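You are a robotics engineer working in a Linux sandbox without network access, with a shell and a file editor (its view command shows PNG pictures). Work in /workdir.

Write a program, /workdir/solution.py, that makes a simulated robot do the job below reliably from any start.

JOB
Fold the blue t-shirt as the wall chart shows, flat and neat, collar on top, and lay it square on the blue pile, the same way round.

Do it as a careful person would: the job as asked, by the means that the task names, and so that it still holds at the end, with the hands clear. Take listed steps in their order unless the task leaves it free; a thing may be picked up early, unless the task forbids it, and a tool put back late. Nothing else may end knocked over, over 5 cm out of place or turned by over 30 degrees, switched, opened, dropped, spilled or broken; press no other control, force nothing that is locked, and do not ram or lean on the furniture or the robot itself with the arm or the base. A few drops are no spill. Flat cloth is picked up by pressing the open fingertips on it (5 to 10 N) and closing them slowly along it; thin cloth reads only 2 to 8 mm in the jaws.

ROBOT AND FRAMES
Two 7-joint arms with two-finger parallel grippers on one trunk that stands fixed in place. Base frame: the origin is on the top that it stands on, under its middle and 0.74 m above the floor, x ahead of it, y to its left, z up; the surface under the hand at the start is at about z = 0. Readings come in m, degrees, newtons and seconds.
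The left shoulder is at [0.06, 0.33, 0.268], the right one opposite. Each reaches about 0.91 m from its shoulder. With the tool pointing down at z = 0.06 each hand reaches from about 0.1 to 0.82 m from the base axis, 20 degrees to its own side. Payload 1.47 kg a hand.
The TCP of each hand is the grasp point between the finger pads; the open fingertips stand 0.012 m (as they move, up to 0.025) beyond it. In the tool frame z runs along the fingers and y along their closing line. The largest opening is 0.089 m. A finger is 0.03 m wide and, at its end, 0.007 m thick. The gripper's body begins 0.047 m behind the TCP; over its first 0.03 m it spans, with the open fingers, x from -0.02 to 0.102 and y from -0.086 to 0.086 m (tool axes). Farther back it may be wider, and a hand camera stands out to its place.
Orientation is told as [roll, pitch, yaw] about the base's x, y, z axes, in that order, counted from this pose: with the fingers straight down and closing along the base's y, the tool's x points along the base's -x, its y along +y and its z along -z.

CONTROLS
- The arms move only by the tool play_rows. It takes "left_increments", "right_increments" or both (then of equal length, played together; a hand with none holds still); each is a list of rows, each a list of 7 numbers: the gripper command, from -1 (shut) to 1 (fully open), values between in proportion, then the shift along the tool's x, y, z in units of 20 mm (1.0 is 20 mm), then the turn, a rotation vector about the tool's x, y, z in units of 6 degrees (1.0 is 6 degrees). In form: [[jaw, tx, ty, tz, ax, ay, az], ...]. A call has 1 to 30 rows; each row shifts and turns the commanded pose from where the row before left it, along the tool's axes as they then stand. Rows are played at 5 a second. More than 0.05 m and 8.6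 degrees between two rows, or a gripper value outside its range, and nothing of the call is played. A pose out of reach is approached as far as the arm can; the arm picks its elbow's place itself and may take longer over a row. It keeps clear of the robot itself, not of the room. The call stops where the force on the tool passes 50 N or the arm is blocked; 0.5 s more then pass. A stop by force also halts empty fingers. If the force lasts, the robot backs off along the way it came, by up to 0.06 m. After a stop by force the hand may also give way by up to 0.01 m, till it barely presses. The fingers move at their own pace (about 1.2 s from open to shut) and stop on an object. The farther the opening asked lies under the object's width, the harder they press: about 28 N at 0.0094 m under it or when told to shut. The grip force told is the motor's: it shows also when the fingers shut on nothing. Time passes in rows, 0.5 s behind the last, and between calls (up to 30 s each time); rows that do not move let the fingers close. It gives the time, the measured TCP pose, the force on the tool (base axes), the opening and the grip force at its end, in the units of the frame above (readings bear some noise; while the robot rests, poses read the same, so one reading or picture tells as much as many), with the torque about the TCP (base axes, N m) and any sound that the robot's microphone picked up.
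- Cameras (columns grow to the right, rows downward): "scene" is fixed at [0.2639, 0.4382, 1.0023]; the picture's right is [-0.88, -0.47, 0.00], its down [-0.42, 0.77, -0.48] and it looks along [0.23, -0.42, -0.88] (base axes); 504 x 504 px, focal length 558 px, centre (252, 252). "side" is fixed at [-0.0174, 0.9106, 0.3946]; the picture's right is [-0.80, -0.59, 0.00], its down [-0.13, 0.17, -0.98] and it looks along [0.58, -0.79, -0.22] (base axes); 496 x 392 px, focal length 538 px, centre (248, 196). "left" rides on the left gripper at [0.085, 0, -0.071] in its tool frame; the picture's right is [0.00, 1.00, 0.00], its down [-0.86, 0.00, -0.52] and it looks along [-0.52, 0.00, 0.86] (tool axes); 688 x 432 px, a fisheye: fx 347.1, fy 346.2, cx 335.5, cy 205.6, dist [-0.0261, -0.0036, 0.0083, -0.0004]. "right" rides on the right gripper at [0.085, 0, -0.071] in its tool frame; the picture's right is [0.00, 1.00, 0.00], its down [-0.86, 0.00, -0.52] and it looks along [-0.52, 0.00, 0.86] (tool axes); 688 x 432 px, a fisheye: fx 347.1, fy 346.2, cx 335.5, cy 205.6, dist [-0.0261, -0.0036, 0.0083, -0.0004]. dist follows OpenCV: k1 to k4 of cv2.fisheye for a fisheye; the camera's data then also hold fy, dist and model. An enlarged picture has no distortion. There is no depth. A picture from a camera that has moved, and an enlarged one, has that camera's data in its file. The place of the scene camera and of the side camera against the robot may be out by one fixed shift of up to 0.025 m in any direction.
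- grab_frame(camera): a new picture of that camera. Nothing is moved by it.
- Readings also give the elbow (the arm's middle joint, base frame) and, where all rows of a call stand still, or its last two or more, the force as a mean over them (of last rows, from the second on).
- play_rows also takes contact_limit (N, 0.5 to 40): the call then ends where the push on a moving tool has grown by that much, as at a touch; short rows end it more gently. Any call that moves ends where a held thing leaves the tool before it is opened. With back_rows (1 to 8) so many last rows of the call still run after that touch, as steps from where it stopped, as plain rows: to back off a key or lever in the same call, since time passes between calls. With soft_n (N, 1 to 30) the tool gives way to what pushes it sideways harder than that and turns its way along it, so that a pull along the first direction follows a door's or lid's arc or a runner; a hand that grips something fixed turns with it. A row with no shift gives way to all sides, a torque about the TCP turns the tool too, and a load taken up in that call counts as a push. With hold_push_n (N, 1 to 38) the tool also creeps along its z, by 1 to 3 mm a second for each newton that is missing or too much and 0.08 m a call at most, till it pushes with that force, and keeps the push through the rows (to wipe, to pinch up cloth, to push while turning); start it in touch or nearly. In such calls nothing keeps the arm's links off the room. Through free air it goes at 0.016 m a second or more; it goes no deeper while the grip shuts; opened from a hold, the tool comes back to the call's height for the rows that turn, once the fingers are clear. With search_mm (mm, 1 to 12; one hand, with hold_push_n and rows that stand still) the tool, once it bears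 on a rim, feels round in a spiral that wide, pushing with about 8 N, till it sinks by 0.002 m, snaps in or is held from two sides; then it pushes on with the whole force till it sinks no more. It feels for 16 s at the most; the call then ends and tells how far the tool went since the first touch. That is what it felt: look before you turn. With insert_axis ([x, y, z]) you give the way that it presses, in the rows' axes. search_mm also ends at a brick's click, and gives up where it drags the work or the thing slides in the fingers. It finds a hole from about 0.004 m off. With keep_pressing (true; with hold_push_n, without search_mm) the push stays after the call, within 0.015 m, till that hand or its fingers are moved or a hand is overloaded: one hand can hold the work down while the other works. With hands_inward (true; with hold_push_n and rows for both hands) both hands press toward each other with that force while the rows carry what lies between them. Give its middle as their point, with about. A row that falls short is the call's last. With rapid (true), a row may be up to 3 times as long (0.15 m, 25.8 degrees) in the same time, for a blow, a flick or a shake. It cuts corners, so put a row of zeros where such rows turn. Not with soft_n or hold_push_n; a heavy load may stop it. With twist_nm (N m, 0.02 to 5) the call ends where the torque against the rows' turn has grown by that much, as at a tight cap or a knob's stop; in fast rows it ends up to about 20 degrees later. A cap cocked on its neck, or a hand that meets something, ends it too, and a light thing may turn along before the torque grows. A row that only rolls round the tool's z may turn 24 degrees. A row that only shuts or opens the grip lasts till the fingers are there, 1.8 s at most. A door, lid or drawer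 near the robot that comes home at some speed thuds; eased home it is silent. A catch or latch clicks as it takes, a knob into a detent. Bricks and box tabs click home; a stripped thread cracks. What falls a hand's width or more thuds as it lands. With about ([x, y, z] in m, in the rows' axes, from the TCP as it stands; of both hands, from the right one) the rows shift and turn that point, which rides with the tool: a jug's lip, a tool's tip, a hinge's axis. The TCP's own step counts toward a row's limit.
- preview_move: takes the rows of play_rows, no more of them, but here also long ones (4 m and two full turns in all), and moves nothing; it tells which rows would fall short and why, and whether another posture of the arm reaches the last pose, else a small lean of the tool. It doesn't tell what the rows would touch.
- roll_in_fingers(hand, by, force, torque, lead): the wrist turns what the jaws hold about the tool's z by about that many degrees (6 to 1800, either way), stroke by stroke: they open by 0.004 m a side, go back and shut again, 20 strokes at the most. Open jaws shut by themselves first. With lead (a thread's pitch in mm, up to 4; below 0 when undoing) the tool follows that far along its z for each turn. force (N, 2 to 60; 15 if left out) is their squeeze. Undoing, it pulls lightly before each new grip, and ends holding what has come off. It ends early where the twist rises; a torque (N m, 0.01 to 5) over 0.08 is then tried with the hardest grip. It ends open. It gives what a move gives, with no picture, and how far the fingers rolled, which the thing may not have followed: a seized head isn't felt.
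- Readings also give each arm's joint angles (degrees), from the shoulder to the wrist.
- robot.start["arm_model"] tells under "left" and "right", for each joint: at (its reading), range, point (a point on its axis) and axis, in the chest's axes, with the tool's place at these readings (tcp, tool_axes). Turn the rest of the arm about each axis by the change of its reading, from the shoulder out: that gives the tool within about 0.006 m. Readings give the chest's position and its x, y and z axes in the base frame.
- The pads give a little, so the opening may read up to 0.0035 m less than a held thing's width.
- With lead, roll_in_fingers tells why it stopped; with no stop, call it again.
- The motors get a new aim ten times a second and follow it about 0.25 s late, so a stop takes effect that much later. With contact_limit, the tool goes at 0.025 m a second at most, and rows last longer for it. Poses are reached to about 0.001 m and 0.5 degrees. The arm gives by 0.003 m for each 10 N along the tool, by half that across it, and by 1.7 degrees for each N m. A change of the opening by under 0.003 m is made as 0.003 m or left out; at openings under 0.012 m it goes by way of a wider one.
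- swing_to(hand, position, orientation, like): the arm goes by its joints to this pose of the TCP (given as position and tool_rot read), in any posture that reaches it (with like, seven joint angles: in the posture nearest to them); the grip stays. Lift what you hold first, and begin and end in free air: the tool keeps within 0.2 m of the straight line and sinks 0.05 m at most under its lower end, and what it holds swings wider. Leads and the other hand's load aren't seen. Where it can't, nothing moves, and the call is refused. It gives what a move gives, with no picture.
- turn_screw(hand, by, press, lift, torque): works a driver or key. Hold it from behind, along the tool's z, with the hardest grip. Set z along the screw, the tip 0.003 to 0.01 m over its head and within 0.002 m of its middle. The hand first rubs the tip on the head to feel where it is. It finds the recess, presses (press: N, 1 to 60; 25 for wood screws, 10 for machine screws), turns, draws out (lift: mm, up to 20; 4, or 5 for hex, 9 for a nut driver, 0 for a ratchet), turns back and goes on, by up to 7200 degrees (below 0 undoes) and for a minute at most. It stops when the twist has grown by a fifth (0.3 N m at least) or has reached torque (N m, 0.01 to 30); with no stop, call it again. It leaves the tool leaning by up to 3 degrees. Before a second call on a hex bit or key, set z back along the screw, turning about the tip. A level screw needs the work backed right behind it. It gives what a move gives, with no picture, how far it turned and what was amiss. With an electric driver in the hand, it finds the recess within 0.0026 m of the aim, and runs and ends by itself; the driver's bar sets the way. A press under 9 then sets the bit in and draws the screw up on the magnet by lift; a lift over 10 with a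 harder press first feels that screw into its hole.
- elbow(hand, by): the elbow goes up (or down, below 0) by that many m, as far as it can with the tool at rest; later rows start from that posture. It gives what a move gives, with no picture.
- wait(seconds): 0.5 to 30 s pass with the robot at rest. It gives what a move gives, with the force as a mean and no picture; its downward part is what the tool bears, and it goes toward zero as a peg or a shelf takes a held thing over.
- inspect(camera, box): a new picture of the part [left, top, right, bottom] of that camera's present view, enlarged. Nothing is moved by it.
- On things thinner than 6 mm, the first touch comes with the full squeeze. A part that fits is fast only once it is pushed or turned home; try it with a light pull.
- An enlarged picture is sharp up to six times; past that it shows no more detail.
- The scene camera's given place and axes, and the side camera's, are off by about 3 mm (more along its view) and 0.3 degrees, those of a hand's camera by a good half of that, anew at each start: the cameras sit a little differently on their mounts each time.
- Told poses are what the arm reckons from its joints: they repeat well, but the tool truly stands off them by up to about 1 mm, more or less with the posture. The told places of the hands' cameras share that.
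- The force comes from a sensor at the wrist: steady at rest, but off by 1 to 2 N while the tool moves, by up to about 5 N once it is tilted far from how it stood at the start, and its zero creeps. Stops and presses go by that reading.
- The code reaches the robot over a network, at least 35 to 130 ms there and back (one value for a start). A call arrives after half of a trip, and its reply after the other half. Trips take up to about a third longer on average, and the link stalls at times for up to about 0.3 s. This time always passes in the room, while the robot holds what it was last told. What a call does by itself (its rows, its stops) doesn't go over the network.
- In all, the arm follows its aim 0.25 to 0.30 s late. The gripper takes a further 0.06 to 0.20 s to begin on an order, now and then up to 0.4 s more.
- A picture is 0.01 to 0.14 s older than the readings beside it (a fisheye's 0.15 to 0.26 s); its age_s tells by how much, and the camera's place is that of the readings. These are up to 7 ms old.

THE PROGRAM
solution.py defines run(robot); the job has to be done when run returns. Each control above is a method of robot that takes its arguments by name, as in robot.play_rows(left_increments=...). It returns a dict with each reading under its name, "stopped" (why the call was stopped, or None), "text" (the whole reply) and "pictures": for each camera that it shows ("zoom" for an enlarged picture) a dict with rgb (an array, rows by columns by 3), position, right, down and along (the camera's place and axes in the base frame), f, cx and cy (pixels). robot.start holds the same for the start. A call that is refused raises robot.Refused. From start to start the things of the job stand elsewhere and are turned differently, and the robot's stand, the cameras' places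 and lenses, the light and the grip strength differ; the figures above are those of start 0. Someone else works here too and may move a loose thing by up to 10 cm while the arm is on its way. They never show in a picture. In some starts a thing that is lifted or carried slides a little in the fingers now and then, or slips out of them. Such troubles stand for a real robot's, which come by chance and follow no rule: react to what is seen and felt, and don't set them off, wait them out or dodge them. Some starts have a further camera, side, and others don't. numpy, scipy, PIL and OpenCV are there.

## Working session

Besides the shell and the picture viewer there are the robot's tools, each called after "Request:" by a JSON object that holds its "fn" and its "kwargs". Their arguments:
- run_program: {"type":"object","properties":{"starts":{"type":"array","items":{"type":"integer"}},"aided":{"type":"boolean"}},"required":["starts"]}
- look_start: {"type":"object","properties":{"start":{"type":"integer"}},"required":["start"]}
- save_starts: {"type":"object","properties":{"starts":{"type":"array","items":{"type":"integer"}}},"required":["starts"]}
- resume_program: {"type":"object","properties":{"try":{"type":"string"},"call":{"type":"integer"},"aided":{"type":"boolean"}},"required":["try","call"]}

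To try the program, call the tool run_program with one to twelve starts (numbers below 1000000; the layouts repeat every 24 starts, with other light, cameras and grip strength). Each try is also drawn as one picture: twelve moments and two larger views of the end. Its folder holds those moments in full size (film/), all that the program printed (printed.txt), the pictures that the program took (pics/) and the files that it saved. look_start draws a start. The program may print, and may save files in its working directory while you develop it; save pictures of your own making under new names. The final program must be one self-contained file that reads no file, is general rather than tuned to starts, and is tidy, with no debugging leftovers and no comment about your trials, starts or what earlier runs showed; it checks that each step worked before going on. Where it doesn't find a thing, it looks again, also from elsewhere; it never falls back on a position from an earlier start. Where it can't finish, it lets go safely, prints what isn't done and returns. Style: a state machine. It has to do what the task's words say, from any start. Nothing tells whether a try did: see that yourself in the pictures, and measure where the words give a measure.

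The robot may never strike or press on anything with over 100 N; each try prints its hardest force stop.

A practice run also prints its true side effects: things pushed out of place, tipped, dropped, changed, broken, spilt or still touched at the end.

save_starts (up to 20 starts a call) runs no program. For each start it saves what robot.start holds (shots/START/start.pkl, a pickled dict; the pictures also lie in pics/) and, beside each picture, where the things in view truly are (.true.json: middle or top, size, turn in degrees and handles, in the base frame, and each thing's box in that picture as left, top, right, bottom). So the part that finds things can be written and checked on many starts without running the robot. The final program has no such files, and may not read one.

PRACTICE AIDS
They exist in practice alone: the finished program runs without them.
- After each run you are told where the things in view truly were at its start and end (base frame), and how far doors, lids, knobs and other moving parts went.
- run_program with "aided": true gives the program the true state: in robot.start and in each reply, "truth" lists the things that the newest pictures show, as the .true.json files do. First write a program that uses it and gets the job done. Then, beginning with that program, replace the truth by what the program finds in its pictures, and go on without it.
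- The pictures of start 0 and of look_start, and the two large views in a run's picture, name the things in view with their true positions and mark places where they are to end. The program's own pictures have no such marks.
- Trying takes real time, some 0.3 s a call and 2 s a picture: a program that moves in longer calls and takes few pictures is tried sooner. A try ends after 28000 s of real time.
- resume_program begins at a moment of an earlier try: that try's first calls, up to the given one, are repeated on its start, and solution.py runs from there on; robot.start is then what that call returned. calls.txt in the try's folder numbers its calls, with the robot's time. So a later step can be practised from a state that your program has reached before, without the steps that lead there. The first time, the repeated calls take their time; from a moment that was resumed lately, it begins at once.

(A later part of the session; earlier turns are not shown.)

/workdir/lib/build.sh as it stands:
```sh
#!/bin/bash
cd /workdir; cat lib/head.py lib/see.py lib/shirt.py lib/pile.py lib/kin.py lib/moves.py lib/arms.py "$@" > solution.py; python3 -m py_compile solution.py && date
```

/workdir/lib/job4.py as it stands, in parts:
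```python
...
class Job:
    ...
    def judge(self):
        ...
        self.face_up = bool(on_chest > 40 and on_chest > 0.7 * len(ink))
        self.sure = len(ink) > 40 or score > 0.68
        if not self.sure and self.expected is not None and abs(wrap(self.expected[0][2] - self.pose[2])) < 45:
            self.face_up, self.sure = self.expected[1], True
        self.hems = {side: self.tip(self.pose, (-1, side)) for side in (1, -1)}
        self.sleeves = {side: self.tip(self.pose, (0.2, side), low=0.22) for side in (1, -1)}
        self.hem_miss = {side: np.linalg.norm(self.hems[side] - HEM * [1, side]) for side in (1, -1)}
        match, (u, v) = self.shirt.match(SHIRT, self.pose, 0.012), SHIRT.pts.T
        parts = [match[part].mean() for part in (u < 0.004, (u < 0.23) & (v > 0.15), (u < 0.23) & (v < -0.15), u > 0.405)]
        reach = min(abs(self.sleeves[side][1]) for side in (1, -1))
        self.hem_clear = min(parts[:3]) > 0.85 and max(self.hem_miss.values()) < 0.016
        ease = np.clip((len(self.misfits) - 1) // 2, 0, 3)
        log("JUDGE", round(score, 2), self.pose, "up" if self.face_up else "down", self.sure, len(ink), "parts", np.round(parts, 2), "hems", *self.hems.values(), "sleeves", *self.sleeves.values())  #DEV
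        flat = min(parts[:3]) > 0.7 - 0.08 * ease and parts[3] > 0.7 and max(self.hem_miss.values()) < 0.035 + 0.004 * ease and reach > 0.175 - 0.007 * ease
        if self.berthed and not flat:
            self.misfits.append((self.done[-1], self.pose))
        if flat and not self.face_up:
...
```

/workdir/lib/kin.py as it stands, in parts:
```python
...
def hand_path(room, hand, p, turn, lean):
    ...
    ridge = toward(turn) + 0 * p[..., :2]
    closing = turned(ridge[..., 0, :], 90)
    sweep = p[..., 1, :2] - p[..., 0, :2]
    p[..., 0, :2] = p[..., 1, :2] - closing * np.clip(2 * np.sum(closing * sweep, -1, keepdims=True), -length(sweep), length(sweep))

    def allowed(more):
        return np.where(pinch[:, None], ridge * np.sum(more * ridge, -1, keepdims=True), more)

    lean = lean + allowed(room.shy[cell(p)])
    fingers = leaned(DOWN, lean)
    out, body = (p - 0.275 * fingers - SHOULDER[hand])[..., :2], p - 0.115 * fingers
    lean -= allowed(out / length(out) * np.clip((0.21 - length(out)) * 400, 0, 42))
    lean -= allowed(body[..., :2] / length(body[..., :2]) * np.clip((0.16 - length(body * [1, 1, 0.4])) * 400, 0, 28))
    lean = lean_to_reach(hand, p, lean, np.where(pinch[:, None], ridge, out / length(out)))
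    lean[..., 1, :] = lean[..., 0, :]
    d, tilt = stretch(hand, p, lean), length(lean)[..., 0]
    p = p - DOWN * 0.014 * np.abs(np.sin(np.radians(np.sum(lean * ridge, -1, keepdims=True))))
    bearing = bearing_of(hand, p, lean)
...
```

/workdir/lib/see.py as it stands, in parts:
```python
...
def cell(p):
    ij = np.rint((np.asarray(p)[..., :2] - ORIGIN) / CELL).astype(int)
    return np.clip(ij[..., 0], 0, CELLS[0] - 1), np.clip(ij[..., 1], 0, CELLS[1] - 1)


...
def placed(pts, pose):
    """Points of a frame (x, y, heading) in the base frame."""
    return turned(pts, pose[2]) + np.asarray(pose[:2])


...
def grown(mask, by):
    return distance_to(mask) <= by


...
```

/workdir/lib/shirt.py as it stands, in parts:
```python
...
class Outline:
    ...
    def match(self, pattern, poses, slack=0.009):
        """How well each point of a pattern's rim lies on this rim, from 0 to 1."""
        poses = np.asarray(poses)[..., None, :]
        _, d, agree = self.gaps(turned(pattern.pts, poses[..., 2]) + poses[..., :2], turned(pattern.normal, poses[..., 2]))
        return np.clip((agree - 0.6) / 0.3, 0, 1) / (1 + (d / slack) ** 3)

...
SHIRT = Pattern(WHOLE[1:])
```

```bash
cd /workdir; export OMP_NUM_THREADS=1; python3 - <<'E'
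def sub(f,a,b,n=1):
    s=open(f).read(); assert s.count(a)>=1,(f,a); open(f,'w').write(s.replace(a,b) if n==0 else s.replace(a,b,n))
K='lib/kin.py'; J='lib/job4.py'
sub(K,'''    lean = lean + allowed(room.shy[cell(p)])
''','''    lean = lean + allowed(room.shy[cell(p)]) - [1, 0] * np.clip((0.2 - p[..., :1]) * 210, 0, 35) * (p[..., 2:] > 0.15)
''')
sub(J,'''        parts = [match[part].mean() for part in''','''        match = np.maximum(match, 0.8 * grown(self.hidden | ~self.view.seen, 0.004)[cell(placed(SHIRT.pts, self.pose))])
        parts = [match[part].mean() for part in''')
E
bash lib/build.sh lib/job4.py; (python3 t6.py 16 > /tmp/a.txt 2>&1 &  python3 t6.py 1 > /tmp/b.txt 2>&1; wait); grep -v -E "BERTHS" /tmp/a.txt | cut -c1-170 | head -40; grep -v BERTHS /tmp/b.txt | cut -c1-170 | head -40
```

```text
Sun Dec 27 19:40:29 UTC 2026
===== 16 32 s 295 sim
JUDGE unknown [] 0.232
STRING right [0.139 0.111] [ 0.36 -0.33 120. ] 0.025
JUDGE unknown [] 0.475
RELAY spread [ 0.366 -0.329] [0.149 0.052] [ 0.34 -0.01 130. ] -0.002
JUDGE 0.6 [ 0.515 0. 169.33 ] down False 0 parts [0.58 0.43 0.99 1. ] hems [0.315 0.235] [ 0.005 -0.153] sleeves [0.323 0.24 ] [ 0.323 -0.242]
 grip top -0.024
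 option top 1 False -0.034 [ 0.16 0.23 -60. ]
 option top -1 False -0.006 [ 0.36 -0.01 130. ]
 grip side 0.009
RELAY top [0.244 0.274] [ 0.159 -0.152] [ 0.36 -0.01 130. ] 0.018 expect (array([ 0.156, 0.236, -50.521]), np.True_) turns [[-101.0, 7.0, 34.0], [-140.0, 3.0, 3.0]] [[79.
JUDGE 0.67 [ 0.161 0.232 -49.03 ] up True 1180 parts [1. 1. 1. 0.72] hems [0.003 0.154] [ 0.001 -0.153] sleeves [0.317 0.241] [ 0.317 -0.24 ]
 grip hem -0.003
 option hem 1 False -0.05 [ 0.14 0.27 -50. ]
 option hem -1 False -0.039 [ 0.38 0.21 230. ]
 option hem -1 True -0.029 [ 0.367 0.195 230.25 ]
 grip side 0.007
 grip side 0.007
 option side 1 False -1.039 [ 0.22 -0.01 100. ]
 option side -1 False -0.039 [ 0.4 0.21 210. ]
 option side -1 True -0.064 [ 0.388 -0.071 145.406]
RELAY hem* [0.278 0.307] [0.07 0.127] [ 0.367 0.195 230.25 ] -0.026 expect (array([ 0.38, 0.21, -130. ]), np.False_) turns [[-49.0, -5.0, 6.0], [50.0, -10.0, 2.0]] [[41.0
JUDGE 0.75 [ 0.385 0.206 -128.449] down True 0 parts [1. 0.92 1. 1. ] hems [0.003 0.154] [ 0.003 -0.155] sleeves [0.334 0.201] [ 0.333 -0.206]
 shortfall 0.031
 side 1 [0.021 0.138] [0.318 0.181] 0.181 [0.089 0.087] [ 0.029 -0.126]
 side -1 [0.02 0.137] [0.331 0.184] 0.174 [0.089 0.087] [ 0.004 -0.152]
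FOLD side 1 -0.113 [[-128.0, 0.0, 0.0], [-128.0, 0.0, 0.0]] [[52.0, 0.0, 0.0], [52.0, 0.0, 0.0]]
CHECK (-1, 0) [ 0.386 0.205 -128.598] moved [0. 0.002] [0.429 0.245] 0.97 [86 86 86 87 87 86 86 86 86 87]
 side -1 [0.021 0.138] [0.331 0.183] 0.173 [0.091 0.086] [ 0.005 -0.083]
FOLD side -1 -0.08 [[51.0, -14.0, -18.0], [51.0, 0.0, 0.0]] [[51.0, -17.0, -21.0], [51.0, 0.0, 0.0]]
CHECK (0,) [ 0.387 0.205 -128.586] moved [-0. 0.001] [0.429 0.174] 0.96 [87 87 87 87 87 87 87 87 87 87] [87 87 87 87 87 87 87 87 87 87]
 way -0.002 (np.float64(-0.002), [[141.0, 2.0, -10.0], [89.0, -31.0, -19.0]], [[-39.0, -15.0, 3.0], [-39.0, -27.0, -11.0]])
FOLD hem [0.429 0.174] [0.022 0.072] [ 0.022 -0.072] 0.422 0.0
PACKET [ 0.235 0.014 -128.377] at [ 0.242 -0. ] [0.204 0.18 ] out 0.0 fill 0.987
 way 0.003 (np.float64(0.003), [[-38.0, -2.0, -12.0], [-73.0, 4.0, -13.0]], [[-38.0, -17.0, 1.0], [-73.0, -4.0, 13.0]])
TURN [ 0.386 0.204 -128.377] [ 0.49 -0.088 17.353]
MISSED left right
ONPILE [array([ 0.002, -0.019, 0.174])] [-0.103 -0.101] [0.102 0.078]

Not done: the shirt does not lie neatly folded on the pile after many attempts
===== 1 87 s 1367 sim
JUDGE unknown [] 0.231
STRING left [0.325 0.123] [ 0.28 0.33 -110. ] 0.022
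JUDGE unknown [] 0.475
RELAY spread [ 0.124 -0.077] [0.279 0.332] [ 0.08 0.03 -10. ] -0.014
JUDGE 0.6 [ 0.001 0.186 -48.986] down False 0 parts [0.08 1. 0. 1. ] hems [0.005 0.155] [ 0.316 -0.237] sleeves [0.322 0.24 ] [ 0.322 -0.24 ]
 grip top -0.024
 option top 1 False -0.092 [ 0.2 0.23 -80. ]
 option top -1 False -0.025 [ 0.3 -0.03 120. ]
 grip side 0.008
RELAY top [0.373 0.089] [ 0.049 -0.197] [ 0.3 -0.03 120. ] -0.001 expect (array([ 0.142, 0.247, -60.4 ]), np.False_) turns [[-139.0, 0.0, 0.0], [-150.0, 0.0, 0.0]] [[41.0
JUDGE 0.67 [ 0.147 0.244 -58.901] down False 0 parts [1. 1. 1. 0.47] hems [0.003 0.155] [-0.001 -0.158] sleeves [0.317 0.241] [ 0.317 -0.242]
 grip hem -0.006
 option hem 1 False -0.049 [ 0.12 0.25 -70. ]
 option hem 1 True -0.104 [ 0.087 0.233 299.237]
 option hem -1 False -0.038 [ 0.36 0.25 240. ]
 option hem 1 False -0.044 [ 0.12 -0.21 70. ]
 option hem -1 False -0.061 [ 0.2 0.23 270. ]
 option hem -1 True -1.042 [ 0.346 0.217 229.237]
 grip side 0.005
 grip side 0.007
 option side 1 False -0.074 [ 0.18 0.25 -60. ]
 option side -1 False -0.036 [ 0.34 0.25 230. ]
 option side -1 True 0.003 [ 0.318 0.126 195.831]
RELAY side* [0.276 0.297] [0.494 0.093] [ 0.318 0.126 195.831] -0.004 expect (array([ 0.14, 0.29, -90. ]), np.False_) turns [[-43.0, -6.0, 5.0], [-74.0, -6.0, 2.0]] [[-43
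JUDGE 0.73 [ 0.148 0.286 -88.613] down True 0 parts [0.96 0.98 0.58 1. ] hems [0.003 0.152] [-0.001 -0.142] sleeves [0.315 0.238] [ 0.385 -0.154]
 grip hem 0.016
 grip side 0.096
 grip top 0.146
 grip side 0.156
STRING left [ 0.007 -0.107] [ 0.18 0.29 -30. ] -0.015
JUDGE unknown [] 0.474
RELAY spread [0.552 0.065] [0.18 0.296] [ 0.34 -0.01 130. ] -0.009
JUDGE 0.6 [ 0.3 -0.181 90.54 ] down False 0 parts [0.38 0.99 0.8 1. ] hems [0.006 0.154] [ 0.318 -0.235] sleeves [0.322 0.242] [ 0.323 -0.239]
 grip top 0.001
 option top 1 False -0.098 [0.08 0.03 0. ]
 option top -1 False -0.025 [ 0.3 -0.03 120. ]
 option top 1 False -0.062 [ 0.1 0.05 -20. ]
 option top -1 False -0.018 [ 0.36 -0.03 170. ]
```

```bash
cd /workdir && wc -l lib/*.py solution.py && cat lib/job4.py
```

```text
   188 lib/arms.py
   108 lib/base.py
    29 lib/cam.py
    36 lib/dev.py
    37 lib/e15.py
    32 lib/e17.py
    40 lib/e19.py
   207 lib/exp.py
    57 lib/head.py
   418 lib/job1.py
   444 lib/job2.py
   423 lib/job2core.py
   506 lib/job3.py
   506 lib/job4.py
   200 lib/kin.py
    64 lib/mock.py
    13 lib/mont.py
   260 lib/moves.py
    41 lib/pile.py
    34 lib/runs.py
     3 lib/s.py
   111 lib/see.py
    89 lib/shape.py
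   111 lib/shirt.py
    34 lib/vis.py
  1474 solution.py
  5465 total


MOST_STEPS = 38
EYE_HEIGHT = 0.56
VANTAGES = (("left", (0.34, 0.18)), ("right", (0.34, -0.18)), ("left", (0.45, 0.35)), ("right", (0.5, -0.05)))
CLOTH_HEIGHTS = (0.01, 0.006, 0.006, 0.003)
CREASES = np.array([0.089, 0.087])
SPANS = {"hem": (0.265, 0.283), "top": (0.4, 0.4), "side": (0.28, 0.28)}


class Job:
    """A state machine: each state is a method that does one step and returns the next state."""

    def __init__(self, robot):
        self.arms = Arms(robot)
        self.room = self.table = self.pile = None
        self.expected = None
        self.released = []
        self.done = [None, None]
        self.scores = []
        self.berthed = False
        self.misfits = []
        self.ruled_out = set()
        self.folds = ALL_FOLDS

    # Looking

    def pictures(self, hand, over):
        """Two pictures, ahead and down, from one point high above the table, and that point."""
        eye = np.array([*over, EYE_HEIGHT])
        if self.room is not None:
            near = length(GRID - SHOULDER[hand][:2])[..., 0] < 0.46
            spots = GRID[near & (self.room.from_tall > 0.13) & (GRID[..., 0] > 0.28) & (SIDE[hand] * GRID[..., 1] > 0.03)]
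            if len(spots):
                eye[:2] = spots[np.argmin(length(spots - eye[:2]))]
        self.arms.rest()
        pictures = []
        for lean in (36, 8):
            self.arms.move({hand: [*(eye - tool_axes(0, (lean, 0)) @ CAMERA_ON_HAND), 0, lean, 0]}, rest=1)
            pictures.append(self.arms.picture(hand))
        self.arms.rest()
        return pictures, np.array(pictures[-1]["position"])

    def follow_pile(self, pictures):
        self.pile = find_pile(View(pictures, PILE_TOP - 0.002), self.pile)
        if np.linalg.norm(self.pile[:2] - self.table.pile[:2]) > 0.025:
            log("PILE MOVED", self.table.pile, self.pile)  #DEV
            self.table = Table(self.room, self.pile)

    def look(self, over):
        """Find the pile and the shirt, from above the place over or else from elsewhere."""
        for hand, spot in (("left", over), *VANTAGES[1:]):
            pictures, eye = self.pictures(hand, spot)
            if self.done[-1] != "pile":
                self.follow_pile(pictures)
            self.view, self.hidden = View(pictures, CLOTH_HEIGHTS[len(self.folds)]), shadow_of(self.pile, eye)
            found = pieces(ndimage.binary_opening(self.view.cloth & ~self.hidden & (self.room.from_tall > -0.03)))
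            if found and area(found[0]) > 0.004:
                break
        else:
            found = [filled(placed(rectangle(FOLDED - 0.04), self.pile))]
        self.shirt = Outline(found[0])
        self.ruled_out.clear()
        self.note()  #DEV

    def note(self):  #DEV
        T = [t for t in self.arms.now.get('truth', []) if t['name'] == 'blue t-shirt']  #DEV
        log("LOOK", self.arms.n, "pile", self.pile, "area", round(self.shirt.area, 4), *([T[0]['own_corners'], T[0]['neck'], T[0]['lies_open'], T[0]['top_z']] if T else []))  #DEV

    def tip(self, pose, way, low=-1.0, high=1.0):
        """The point of the rim that stands out farthest this way in the frame pose, among those with x from low to high."""
        rim = local(self.shirt.pts, pose)
        return rim[np.argmax(rim @ unit(way) - ((rim[:, 0] < low) | (rim[:, 0] > high)))]

    def edge(self, pose, point, way):
        """Where the cloth ends on the line through point along way, in the frame pose."""
        off = local(self.shirt.pts, pose) - point
        return point + np.multiply(way, (off @ way)[np.argmax(off @ way - 10 * np.maximum(np.abs(off @ turned(way, 90)) - 0.004, 0))])

    def flank(self, pose, side, low, high):
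        """How far the cloth reaches to one side, at every centimetre from low to high."""
        return np.array([side * self.edge(pose, (u, 0), (0, side))[1] for u in np.arange(low, high, 0.01)])

    def inward(self, point):
        return unit(GRID[self.shirt.mask & (length(GRID - point)[..., 0] < 0.035)].mean(0) - point)

    def box(self, turn):
        """The cloth's upright box, headed about as turn: the pose of the middle of its near end, and its length and width."""
        turn += (cv2.minAreaRect(self.shirt.pts.astype(np.float32))[2] - turn + 45) % 90 - 45
        low, high = np.percentile(local(self.shirt.pts, [0, 0, turn]), [1, 99], axis=0)
        pose = np.array([*turned([low[0], 0], turn), turn])
        left, right = (np.median(self.flank(pose, side, 0.02, max(high[0] - low[0] - 0.05, 0.03))) for side in (1, -1))
        return np.array([*placed((0, (left - right) / 2), pose), turn]), np.array([high[0] - low[0], left + right])

    def on_pile(self, point):
        return bool(np.all(np.abs(local(point, self.pile)) < FOLDED / 2))

    # Choosing and doing

    def choose(self, options, least=-0.5):
        """The best of the options (score, paths, ...) that the arms can carry out, or None."""
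        for option in sorted(options, key=lambda option: -option[0])[:16]:
            if option[0] > least and self.arms.can(option[1]):
                return option
        return None

    def choose_way(self, ways):
        option = self.choose([(spare, paths) for paths, spare in ways], -0.008)
        log("   way", np.round(most(ways), 3), option and (np.round(option[0], 3), *[np.round(q[[0, -1], 3:]).tolist() for q in option[1].values()]))  #DEV
        return option and option[1]

    def step(self, name):
        if len(self.done) > MOST_STEPS:
            raise Unfinished("the shirt does not lie neatly folded on the pile after many attempts")
        self.done.append(name)
        self.berthed = False

    def instead_of(self, state, other):
        """The state to go on with when no way was found for a state: the other one or, if that has none either, starting afresh."""
        self.ruled_out.add(state)
        return self.string_out if other in self.ruled_out else other

    def transfer(self, paths, legs, way, wipe, gap=0.024, thick=THIN):
        """Take the cloth, carry it through the legs (stages, ease, step) of the paths and let go; tells whether it stayed in the hands."""
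        self.arms.take(paths, thick)
        for stages, ease, step in legs:
            self.arms.carry(paths, stages, ease=ease, step=step)
        del self.room.barred[:1]
        self.released = [q[-1, :2] for q in paths.values()]
        while wipe > 0 and not room_to_leave(self.room, {hand: q[-1] + [*way * wipe, 0, 0, 0, 0] for hand, q in paths.items()}):
            wipe = max(wipe - 0.007, 0)
        return self.arms.let_go(paths, way, wipe, gap)

    def lay(self, paths, frame):
        self.folds = ALL_FOLDS
        self.transfer(paths, [(slice(2, 4), 5, 0.045), (slice(4, None), 3, 0.04)], -toward(frame[2]), 0.02 * (len(paths) - 1))
        self.look(placed((0.2, 0), frame))

    def check(self):
        """The state that tests the shirt, by the folds made so far."""
        return self.judge if self.folds == ALL_FOLDS else self.check_folds if self.folds else self.check_packet

    def prospect(self, folds):
        return self.table.prospect(self.pose[None], folds)[0]

    # States: finding the shirt and getting it flat

    def survey(self):
        """Map the table with both hand cameras and find the pile and the shirt."""
        bare, blue = np.zeros((2, *CELLS), bool)
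        for count, (hand, spot) in enumerate(VANTAGES):
            pictures, eye = self.pictures(hand, spot)
            view = View(pictures)
            bare |= view.bare
            blue |= view.cloth & grown(view.bare & (length(GRID - eye[:2])[..., 0] < 0.33), 0.12)
            self.room = Room(bare, blue)
            self.pile = find_pile(View(pictures, PILE_TOP - 0.002), self.pile)
            if count and self.pile is not None:
                break
        else:
            raise Unfinished("no blue pile was found, so the shirt was left as it lay")
        self.table = Table(self.room, self.pile)
        self.look(VANTAGES[0][1])
        return self.judge

    def judge(self):
        """Tell from the outline how the shirt lies, and what it needs next."""
        self.folds = ALL_FOLDS
        fits = self.shirt.find(SHIRT) if self.shirt.area > 0.065 else []
        score, self.pose = fits[0] if fits else (0.0, None)
        self.scores.append(score)
        if score < 0.245:
            span = length(self.shirt.pts[::4, None] - self.shirt.pts[::4]).max()
            log("JUDGE unknown", fits[:1], round(span, 3))  #DEV
            strung = [name == "string" for name in self.done[:-6:-1] + [None]].index(False)
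            return self.spread if span > (np.inf, 0.465, 0.465, 0.42, 0.3, 0)[strung] else self.string_out
        ink = local(GRID[self.shirt.mask & (self.view.gold | self.view.red)], self.pose)
        on_chest = np.all(np.abs(ink - WORD - [0.015, 0]) < [0.055, 0.06], 1).sum()
        self.face_up = bool(on_chest > 40 and on_chest > 0.7 * len(ink))
        self.sure = len(ink) > 40 or score > 0.68
        if not self.sure and self.expected is not None and abs(wrap(self.expected[0][2] - self.pose[2])) < 45:
            self.face_up, self.sure = self.expected[1], True
        self.hems = {side: self.tip(self.pose, (-1, side)) for side in (1, -1)}
        self.sleeves = {side: self.tip(self.pose, (0.2, side), low=0.22) for side in (1, -1)}
        self.hem_miss = {side: np.linalg.norm(self.hems[side] - HEM * [1, side]) for side in (1, -1)}
        match, (u, v) = self.shirt.match(SHIRT, self.pose, 0.012), SHIRT.pts.T
        match = np.maximum(match, 0.8 * grown(self.hidden | ~self.view.seen, 0.004)[cell(placed(SHIRT.pts, self.pose))])
        parts = [match[part].mean() for part in (u < 0.004, (u < 0.23) & (v > 0.15), (u < 0.23) & (v < -0.15), u > 0.405)]
        reach = min(abs(self.sleeves[side][1]) for side in (1, -1))
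        self.hem_clear = min(parts[:3]) > 0.85 and max(self.hem_miss.values()) < 0.016
        ease = np.clip((len(self.misfits) - 1) // 2, 0, 3)
        log("JUDGE", round(score, 2), self.pose, "up" if self.face_up else "down", self.sure, len(ink), "parts", np.round(parts, 2), "hems", *self.hems.values(), "sleeves", *self.sleeves.values())  #DEV
        flat = min(parts[:3]) > 0.7 - 0.08 * ease and parts[3] > 0.7 and max(self.hem_miss.values()) < 0.035 + 0.004 * ease and reach > 0.175 - 0.007 * ease
        if self.berthed and not flat:
            self.misfits.append((self.done[-1], self.pose))
        if flat and not self.face_up:
            shortfall = self.table.berths[ALL_FOLDS][1][0] - self.prospect(ALL_FOLDS)
            log("   shortfall", round(shortfall, 3))  #DEV
            if shortfall < 0.025 + 0.04 * ease or self.berthed or self.done[-1] == "draw":
                return self.fold_side
        return self.relay

    def string_out(self):
        """Lift the shirt by one tip and lay it out in a line, so that another tip comes to lie at the far end."""
        rim, mask = self.shirt.pts, self.shirt.mask
        sharp = 1 - ndimage.gaussian_filter(mask.astype(np.float32), 0.014 / CELL)[cell(rim)]
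        sharp += 0.6 * length(rim - self.shirt.middle)[:, 0] - 0.3 * (distance_to(self.hidden)[cell(rim)] < 0.04) - 0.3 * (self.room.from_tall[cell(rim)] < 0.07)
        if self.released:
            sharp += 4 * np.min([length(rim - point)[:, 0] for point in self.released], 0)
        self.step("string")
        self.scores = []
        stages = lay_stages(0.5, 0.01)
        shape = [(0, -0.03), (0.25, -0.08), (0.5, -0.05), (0.5, 0.05), (0.25, 0.08), (0, 0.03)]
        spots = {hand: self.table.spots(shape, -SIDE[hand] * np.arange(30, 151, 10.0), [(hand, stages[0, :2], 0.7), (hand, (0, 0), 0.74)]) for hand in HANDS}
        for _ in range(8):
            tip = rim[np.argmax(sharp)]
            inward = self.inward(tip)
            point = tip + 0.02 * inward
            pinch = pinch_at(point, (0, 0), PILE_TOP + 0.04) if self.on_pile(point) else pinch_at(point, inward, 0.005)
            first = np.array([*pinch, [*self.shirt.middle, 0.28]])
            options = []
            for hand, (frames, fit) in spots.items():
                p = np.concatenate([np.broadcast_to(first, (len(frames), 3, 3)), in_frames(frames, stages)], 1)
                bearing = bearing_of(hand, p, np.zeros(p.shape[:-1] + (2,)))
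                turn = heading(inward) + 90 + (bearing - bearing[:, 1:2]) * (np.arange(6) > 1)
                again = graspable(self.room, np.c_[frames[:, :2] + 0.24 * toward(frames[:, 2]), frames[:, 2] + 90], (0, SIDE[hand] * 0.23), 0.0)
                for paths, spare in lone_paths(self.room, hand, p, turn, sides=ANY_SIDE):
                    score = overall(spare, fit, again) - 3e-5 * np.abs(np.abs(frames[:, 2]) - 90) + 0.002 * SIDE[hand]
                    options += [(score[k], {hand: paths[hand][k]}, frames[k]) for k in np.argsort(-score)[[0, len(score) // 8]]]
            if option := self.choose(options):
                break
            sharp[length(rim - tip)[:, 0] < 0.05] -= 10
        else:
            raise Unfinished("no hand can reach the shirt")
        _, paths, frame = option
        log("STRING", *paths, tip, frame, round(option[0], 3))  #DEV
        self.expected = None
        self.lay(paths, frame)
        return self.judge

    def can_take(self, ends, inward):
        left, right = (np.array(pinch_at(end, way)) for end, way in zip(ends, inward))
        return most(pair_paths(self.room, left, right, np.full(2, line_of(heading(ends[0] - ends[1]))), sides=ANY_SIDE)) > 0.003

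    def lay_spots(self, shape, half, side):
        """Frames in which cloth of this shape can be laid from two points 2 * half apart, and its room in them."""
        ends = ((lay_stages(shape[:, 0].max())[0, 0], 0.8), (0, 0.82))
        reached = [(hand, (x, side * SIDE[hand] * half), far) for hand in HANDS for x, far in ends]
        return self.table.spots(shape * [1, side], np.arange(0, 201, 10.0) - 90 * side, reached, keep=8)

    def lay_options(self, ends, inward, hang, side, frames, *wishes, span=0.0, crosswise=0.0):
        """Ways to lift the cloth by two ends and draw it down flat in one of the frames, the left hand on this side of its x.

        The hands move at least span apart. crosswise is the toll for each hand that shuts along the line between the hands.
        """
        width, middle, line = np.linalg.norm(ends[0] - ends[1]), ends.mean(0), line_of(heading(ends[0] - ends[1]))
        shares = np.array([0, 0, 0.3, 1, 1, 1])
        first = [[*middle, 0.003], [*middle, 0.003], [*(middle + 0.7 * (self.shirt.middle - middle)), 0.6 * hang]]
< truncated lines 287-295 >
...  options = []
        for paths, spare in pair_paths(self.room, left, right, lines, sides=ANY_SIDE):
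            score = overall(spare, self.room.from_loose[tail].min(-1) + 0.01, *wishes) - tolls
            score -= crosswise * sum(np.abs(np.sin(np.radians(q[:, 1, 3] - line))) for q in paths.values())
            options += [(score[k], {hand: q[k] for hand, q in paths.items()}, frames[k]) for k in np.argsort(-score)[[0, len(score) // 16]]]
        return sorted(options, key=lambda option: -option[0])[:5]

    def spread(self):
        """Lift the shirt by the two ends of the line that it lies in, and lay it down spread."""
        rim = self.shirt.pts[::2]
        tips = rim[list(np.unravel_index(np.argmax(length(rim[:, None] - rim)), (len(rim), len(rim))))]
        inward = np.array([self.inward(tip) for tip in tips])
        ends = tips + 0.02 * inward
        half = np.linalg.norm(tips[0] - tips[1]) / 2
        shape = np.array([(-0.02, -half), (0.31, -0.14), (0.31, 0.14), (-0.02, half)])
        options = [option for order in ([0, 1], [1, 0]) if self.can_take(ends[order], inward[order]) for side in (1, -1)
                   for option in self.lay_options(ends[order], inward[order], 0.31, side, *self.lay_spots(shape, half, side))]
        if not (option := self.choose(options)):
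            return self.string_out
        score, paths, frame = option
        log("RELAY spread", *ends, frame, round(score, 3))  #DEV
        self.step("spread")
        self.expected = None
        self.lay(paths, frame)
        return self.judge

    def grips(self):
        """The pairs of tips that the shirt could be lifted by, the best first, each with a cost: how little it promises."""
        score = self.scores[-1]
        sleeve_miss = {side: np.linalg.norm(self.sleeves[side] - SLEEVE * [1, side]) for side in (1, -1)}
        hem_span = np.linalg.norm(self.hems[1] - self.hems[-1])
        pairs = [(-0.015 + 1.5 * sum(self.hem_miss.values()) + 0.1 * (not 0.28 < hem_span < 0.34) + 0.05 * (score < 0.5 and not self.hem_clear), "hem", self.hems[1], self.hems[-1]),
                 (0.5 * sum(sleeve_miss.values()) + (0.06 if score > 0.62 else -0.03), "top", self.sleeves[1], self.sleeves[-1])]
        pairs += [(self.hem_miss[side] + 0.5 * sleeve_miss[side], "side", self.hems[side], self.sleeves[side]) for side in (1, -1)]
        grips = []
        for cost, name, *tips in pairs:
            tips = placed(tips, self.pose)
            again = all(any(np.linalg.norm(tip - point) < 0.06 for point in self.released) for tip in tips)
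            if np.linalg.norm(tips[0] - tips[1]) > 0.18:
                grips.append((cost + 0.12 * (again and score < 0.8 and not (name == "hem" and self.hem_clear)) + 0.025 * self.done[-4:].count(name), name, tips))
        return sorted(grips, key=lambda grip: grip[0])

    def relay_options(self, name, ends, inward):
        """Ways to lay the shirt down again from these two ends: anywhere or, if it comes to lie face down, in a berth."""
        hold = Hold(*local(ends, self.pose))
        shape = np.maximum(hold(shape_with(ALL_FOLDS) if name == "hem" else WHOLE), [-0.02, -1])
        berths, worth = (best[:160] for best in self.table.berths[ALL_FOLDS])
        worth = worth - worth[0] + 0.03 - 0.015 * sum(np.abs(wrap(berths[:, 2] - pose[2])) < 25 for grip, pose in self.misfits if grip == name)
        width = np.linalg.norm(ends[0] - ends[1])
        span = max(width, np.clip(width + 0.006, *SPANS[name]))
        for side in (1, -1):
            face_up = self.face_up != (hold.sense * side < 0)
            frames, fit = self.lay_spots(shape, span / 2, side)
            corner = (0.017, (BODY - 0.017) * (1 if face_up else -1))
            plans = [(False, frames, fit, np.maximum(graspable(self.room, hold.laid(frames, side), corner, BODY), -0.08))]
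            if name != "top" and not face_up:
                plans.append((True, hold.frames(berths, side), worth, worth))
            for final, *plan in plans:
                found = self.lay_options(ends, inward, shape[:, 0].max(), side, *plan, span=span, crosswise=0.015 * (name == "hem"))
                log("   option", name, side, final, round(found[0][0], 3), found[0][2])  #DEV
                for score, paths, frame in found:
                    yield score - 0.06 * (name != "top" and not final), paths, frame, name, final, (hold.laid(frame, side), face_up)

    def relay(self):
        """Lift the shirt by the best pair of corners and lay it again, flatter, and at last face down in a berth."""
        scores = self.scores
        if len(scores) > 13 or len(scores) > 2 and not self.hem_clear and max(scores[-2:]) < min(max(scores[:-2]) + 0.05, 0.5):
            return self.string_out
        options = []
        for cost, name, tips in self.grips():
            if options and 0.04 - cost < max(option[0] for option in options) - 0.02:
                break
            log("   grip", name, round(cost, 3))  #DEV
            inward = np.array([self.inward(tip) for tip in tips])
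            ends = tips + 0.024 * inward
            for order in ([0, 1], [1, 0]):
                if self.can_take(ends[order], inward[order]):
                    options += [(score - cost, *rest) for score, *rest in self.relay_options(name, ends[order], inward[order])]
        if not (option := self.choose(options, -0.6)):
            return self.instead_of(self.relay, self.draw) if scores[-1] > 0.5 else self.string_out
        score, paths, frame, name, final, expected = option
        log("RELAY", name + "*" * final, paths["left"][1, :2], paths["right"][1, :2], frame, round(score, 3), "expect", expected, "turns", *[np.round(q[[0, -1], 3:]).tolist() for q in paths.values()])  #DEV
        self.step(name)
        self.berthed = final
        self.expected = expected if self.sure else None
        self.lay(paths, frame)
        return self.judge

    # States: folding

    def side_options(self, side):
        """Ways to take one side by hem and sleeve and to lay it over, so that the shirt gets the pile's width."""
        hem = self.tip(self.pose, (-0.5, side), high=0.06) * [1, side] + [0.017, -SIDE_BITE]
        sleeve = self.tip(self.pose, (0, side), 0.27, 0.35) * [1, side] - [0, SIDE_BITE + 0.004]
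        creases, tops = CREASES, (0.016, 0.018)
        if -side not in self.folds:
            made = [np.median(self.flank(self.pose, -side, low, low + 0.1)) for low in (0.02, 0.26)]
            creases, tops = CREASES + np.clip(0.6 * (CREASES - [0, 0.003] - made), -0.006, 0.006), (0.016, 0.025)
        slack = [0.003, 0.005 if sleeve[1] > 0.19 else -0.004]
        for v in np.arange(sleeve[1], min(sleeve[1], 0.165) - 0.001, -0.01):
            ways = side_fold(self.room, self.pose, side, (hem, (sleeve[0], v)), 2 * creases - [BODY - SIDE_BITE, v] + slack, tops)
            if most(ways) > 0.005:
                break
        onward = self.prospect(without(self.folds, side))
        log("   side", side, hem, sleeve, round(v, 3), creases, np.round([most(ways), onward], 3))  #DEV
        return [(0.55 * min(spare, 0.022) + 0.05 * spare + onward, paths, side) for paths, spare in ways if spare > -0.005]

    def fold_side(self):
        """Fold one side in with its sleeve."""
        option = self.choose([option for side in without(self.folds, HEM_FOLD) for option in self.side_options(side)], -np.inf)
        if not option:
            return self.draw
        _, paths, side = option
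        log("FOLD side", side, round(option[0], 3), *[np.round(q[[0, -1], 3:]).tolist() for q in paths.values()])  #DEV
        self.step("fold")
        self.transfer(paths, [(slice(2, None), 2, 0.03)], toward(self.pose[2] - 90 * side), 0.025, gap=0.028)
        self.folds, self.scores = without(self.folds, side), []
        self.look(middle_of(self.pose))
        return self.check_folds

    def check_folds(self):
        """Find the partly folded shirt near its last pose; go on with it if the sides folded so far lie straight along their creases."""
        self.released, self.expected = [], None
        was = self.pose  #DEV
        open_sides = without(self.folds, HEM_FOLD)
        pattern = Pattern(shape_with(self.folds)[1:])
        fits = [self.shirt.settle(pattern, self.pose + [dx, dy, 0]) for dx in (-0.02, 0, 0.02) for dy in (-0.02, 0, 0.02)]
        self.pose = max(fits, key=lambda fit: self.shirt.score(pattern, fit))
        if open_sides:
            self.pose = self.shirt.settle(pattern, self.pose, open_sides[0] * pattern.pts[:, 1] > 0.01 - CREASE)
        flanks = [self.flank(self.pose, side, 0.02, 0.385) for side in (1, -1) if side not in self.folds]
        size = self.box(self.pose[2])[1]
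        log("CHECK", self.folds, self.pose, "moved", local(self.pose[:2], was), size, round(float(self.shirt.score(pattern, self.pose)), 2), *[np.round(f[::4] * 1000).astype(int) for f in flanks])  #DEV
        if np.abs(np.percentile(flanks, [15, 100], axis=1) - CREASE).max() > 0.024 or size[0] < LENGTH - 0.04 or not open_sides and abs(size[1] - 2 * CREASE) > 0.018:
            return self.judge
        return self.fold_side if open_sides else self.fold_hem

    def draw(self):
        """Slide the shirt, by its leading edge, to where the next step can be made."""
        give_up = self.instead_of(self.draw, self.relay if self.folds == ALL_FOLDS else self.string_out)
        if self.done[-5:] == ["draw"] * 5:
            return give_up
        shape, options = shape_with(self.folds), []
        for (way, points), worth in zip(leading_edges(self.folds), self.table.draws(self.pose[None], self.folds)[:, 0]):
            best = np.argsort(-worth)[:40]
            targets = self.table.berths[self.folds][0][best]
            halfway = self.pose + np.c_[targets[:, :2] - self.pose[:2], wrap(targets[:, 2] - self.pose[2])] / 2
            worth = worth[best] + np.minimum(self.table.fit(shape, halfway) + 0.01, 0)
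            grips = [self.edge(self.pose, point, way) - np.multiply(way, HEM_BITE) for point in points]
            for paths, spare in draw_ways(self.room, self.pose, targets, grips, way):
                score = worth + 0.2 * np.minimum(spare, 0.02) - (spare < 0)
                options += [(score[k], {hand: q[k] for hand, q in paths.items()}, targets[k], way) for k in np.argsort(-score)[[0, 5]]]
        if not (option := self.choose(options)):
            return give_up
        score, paths, target, way = option
        log("DRAW", way, self.pose, target, round(score, 3))  #DEV
        self.step("draw")
        self.transfer(paths, [(slice(2, None), 2, 0.025)], turned(way, target[2]), 0.022)
        self.pose, self.expected = target, (target, self.face_up)
        self.look(placed(shape.mean(0), target))
        return self.check()

    def fold_hem(self):
        """Fold the hem up to the collar."""
        pose, size = self.box(self.pose[2])
        starts = [self.edge(pose, (0, side * (np.median(self.flank(pose, side, 0.015, 0.06)) - HEM_INSET)), (-1, 0)) + [HEM_BITE, 0] for side in (1, -1)]
        across = np.subtract(*(np.median(self.flank(pose, side, size[0] - 0.12, size[0] - 0.05)) for side in (1, -1))) / 2
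        end = np.clip(2 * size[0] - LENGTH, size[0] - 0.012, size[0] + 0.003)
        if not (paths := self.choose_way(hem_fold(self.room, pose, starts, (end, across)))):
            return self.draw
        log("FOLD hem", size, *starts, round(end, 3), round(across, 3))  #DEV
        self.step("fold")
        self.transfer(paths, [(slice(2, None), 2, 0.035)], toward(pose[2]), 0.025, gap=0.02)
        self.pose, self.folds = pose, ()
        self.look(placed((FOLD_AT + PACKET[0] / 2, 0), pose))
        return self.check_packet

    def check_packet(self):
        """Find the folded shirt; go on with it if it is square and of the right size."""
        self.released, self.expected = [], None
        fold, self.size = self.box(self.pose[2])
        out = np.max(np.abs(local(self.shirt.pts, fold) - [self.size[0] / 2, 0]) - self.size / 2)
        fill = self.shirt.area / self.size.prod()
        log("PACKET", fold, "at", local(fold[:2], self.pose), self.size, "out", round(out, 3), "fill", round(fill, 3))  #DEV
        self.pose = np.array([*placed((-FOLD_AT, 0), fold), fold[2]])
        if np.abs(self.size - PACKET).max() > 0.02 or out > 0.014 or fill < 0.88 or self.on_pile(self.shirt.middle):
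            return self.judge
        return self.onto_pile

    def onto_pile(self):
        """Turn the folded shirt over onto the pile."""
        self.follow_pile(self.pictures("right", self.pile[:2])[0])
        starts = [self.edge(self.pose, (FOLD_AT, side * (self.size[1] / 2 - PACKET_INSET)), (-1, 0)) + [PACKET_BITE, 0] for side in (1, -1)]
        if not (paths := self.choose_way(turn_over(self.room, self.pose, self.pile, self.size, starts))):
            return self.draw
        log("TURN", self.pose, self.pile)  #DEV
        self.step("pile")
        if self.transfer(paths, [(slice(2, None), 4, 0.048)], -toward(self.pile[2]), 0.008, gap=0.022, thick=0.005):
            return self.check_pile
        self.look(self.shirt.middle)
        return self.check_packet

    def check_pile(self):
        """Measure how the shirt lies on the pile; if it is off, take it down to fold it anew."""
        view = View(self.pictures("right", self.pile[:2])[0], PILE_TOP + 0.016)
        offs = [np.r_[local(pose[:2], self.pile) - PRINT_ON_PILE, wrap(pose[2] - self.pile[2])] for pose in prints(view)]
        rim = local(Outline(pieces(view.cloth & (length(GRID - self.pile[:2])[..., 0] < 0.25))[0]).pts, self.pile)
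        log("END", [t for t in self.arms.now.get('truth', []) if 't-shirt' in t['name']])  #DEV
        log("ONPILE", offs, rim.min(0), rim.max(0))  #DEV
        again = self.done.count("pile") == 1 and len(self.done) < 19 and not hasattr(self.arms.robot, "shapes")  #DEV
        if again: offs = []  #DEV
        if any(np.all(np.abs(off) < [0.026, 0.022, 10]) for off in offs) and np.max(np.abs(rim) - FOLDED / 2) < 0.023:
            return None
        self.look(self.pile[:2])
        return self.string_out

    def recover(self, faults):
        """Let go of whatever is held and look anew; the next step keeps clear of the grips that went wrong."""
        self.arms.let_go([hand for hand in HANDS if self.arms.gap[hand] < OPEN] or HANDS)
        self.room.barred += faults
        self.released = []
        self.look(self.shirt.middle)
        self.step("recover")
        return self.check()


def run(robot):
    job = Job(robot)
    state = job.survey
    try:
        while state:
            try:
                state = state()
            except Mishap as mishap:
                log("MISHAP", mishap)  #DEV
                state = job.recover(mishap.args)
    except Unfinished as reason:
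        print("Not done:", reason)
        log("UNFINISHED", reason)  #DEV
    except Exception: import traceback; log(traceback.format_exc()); raise  #DEV
```

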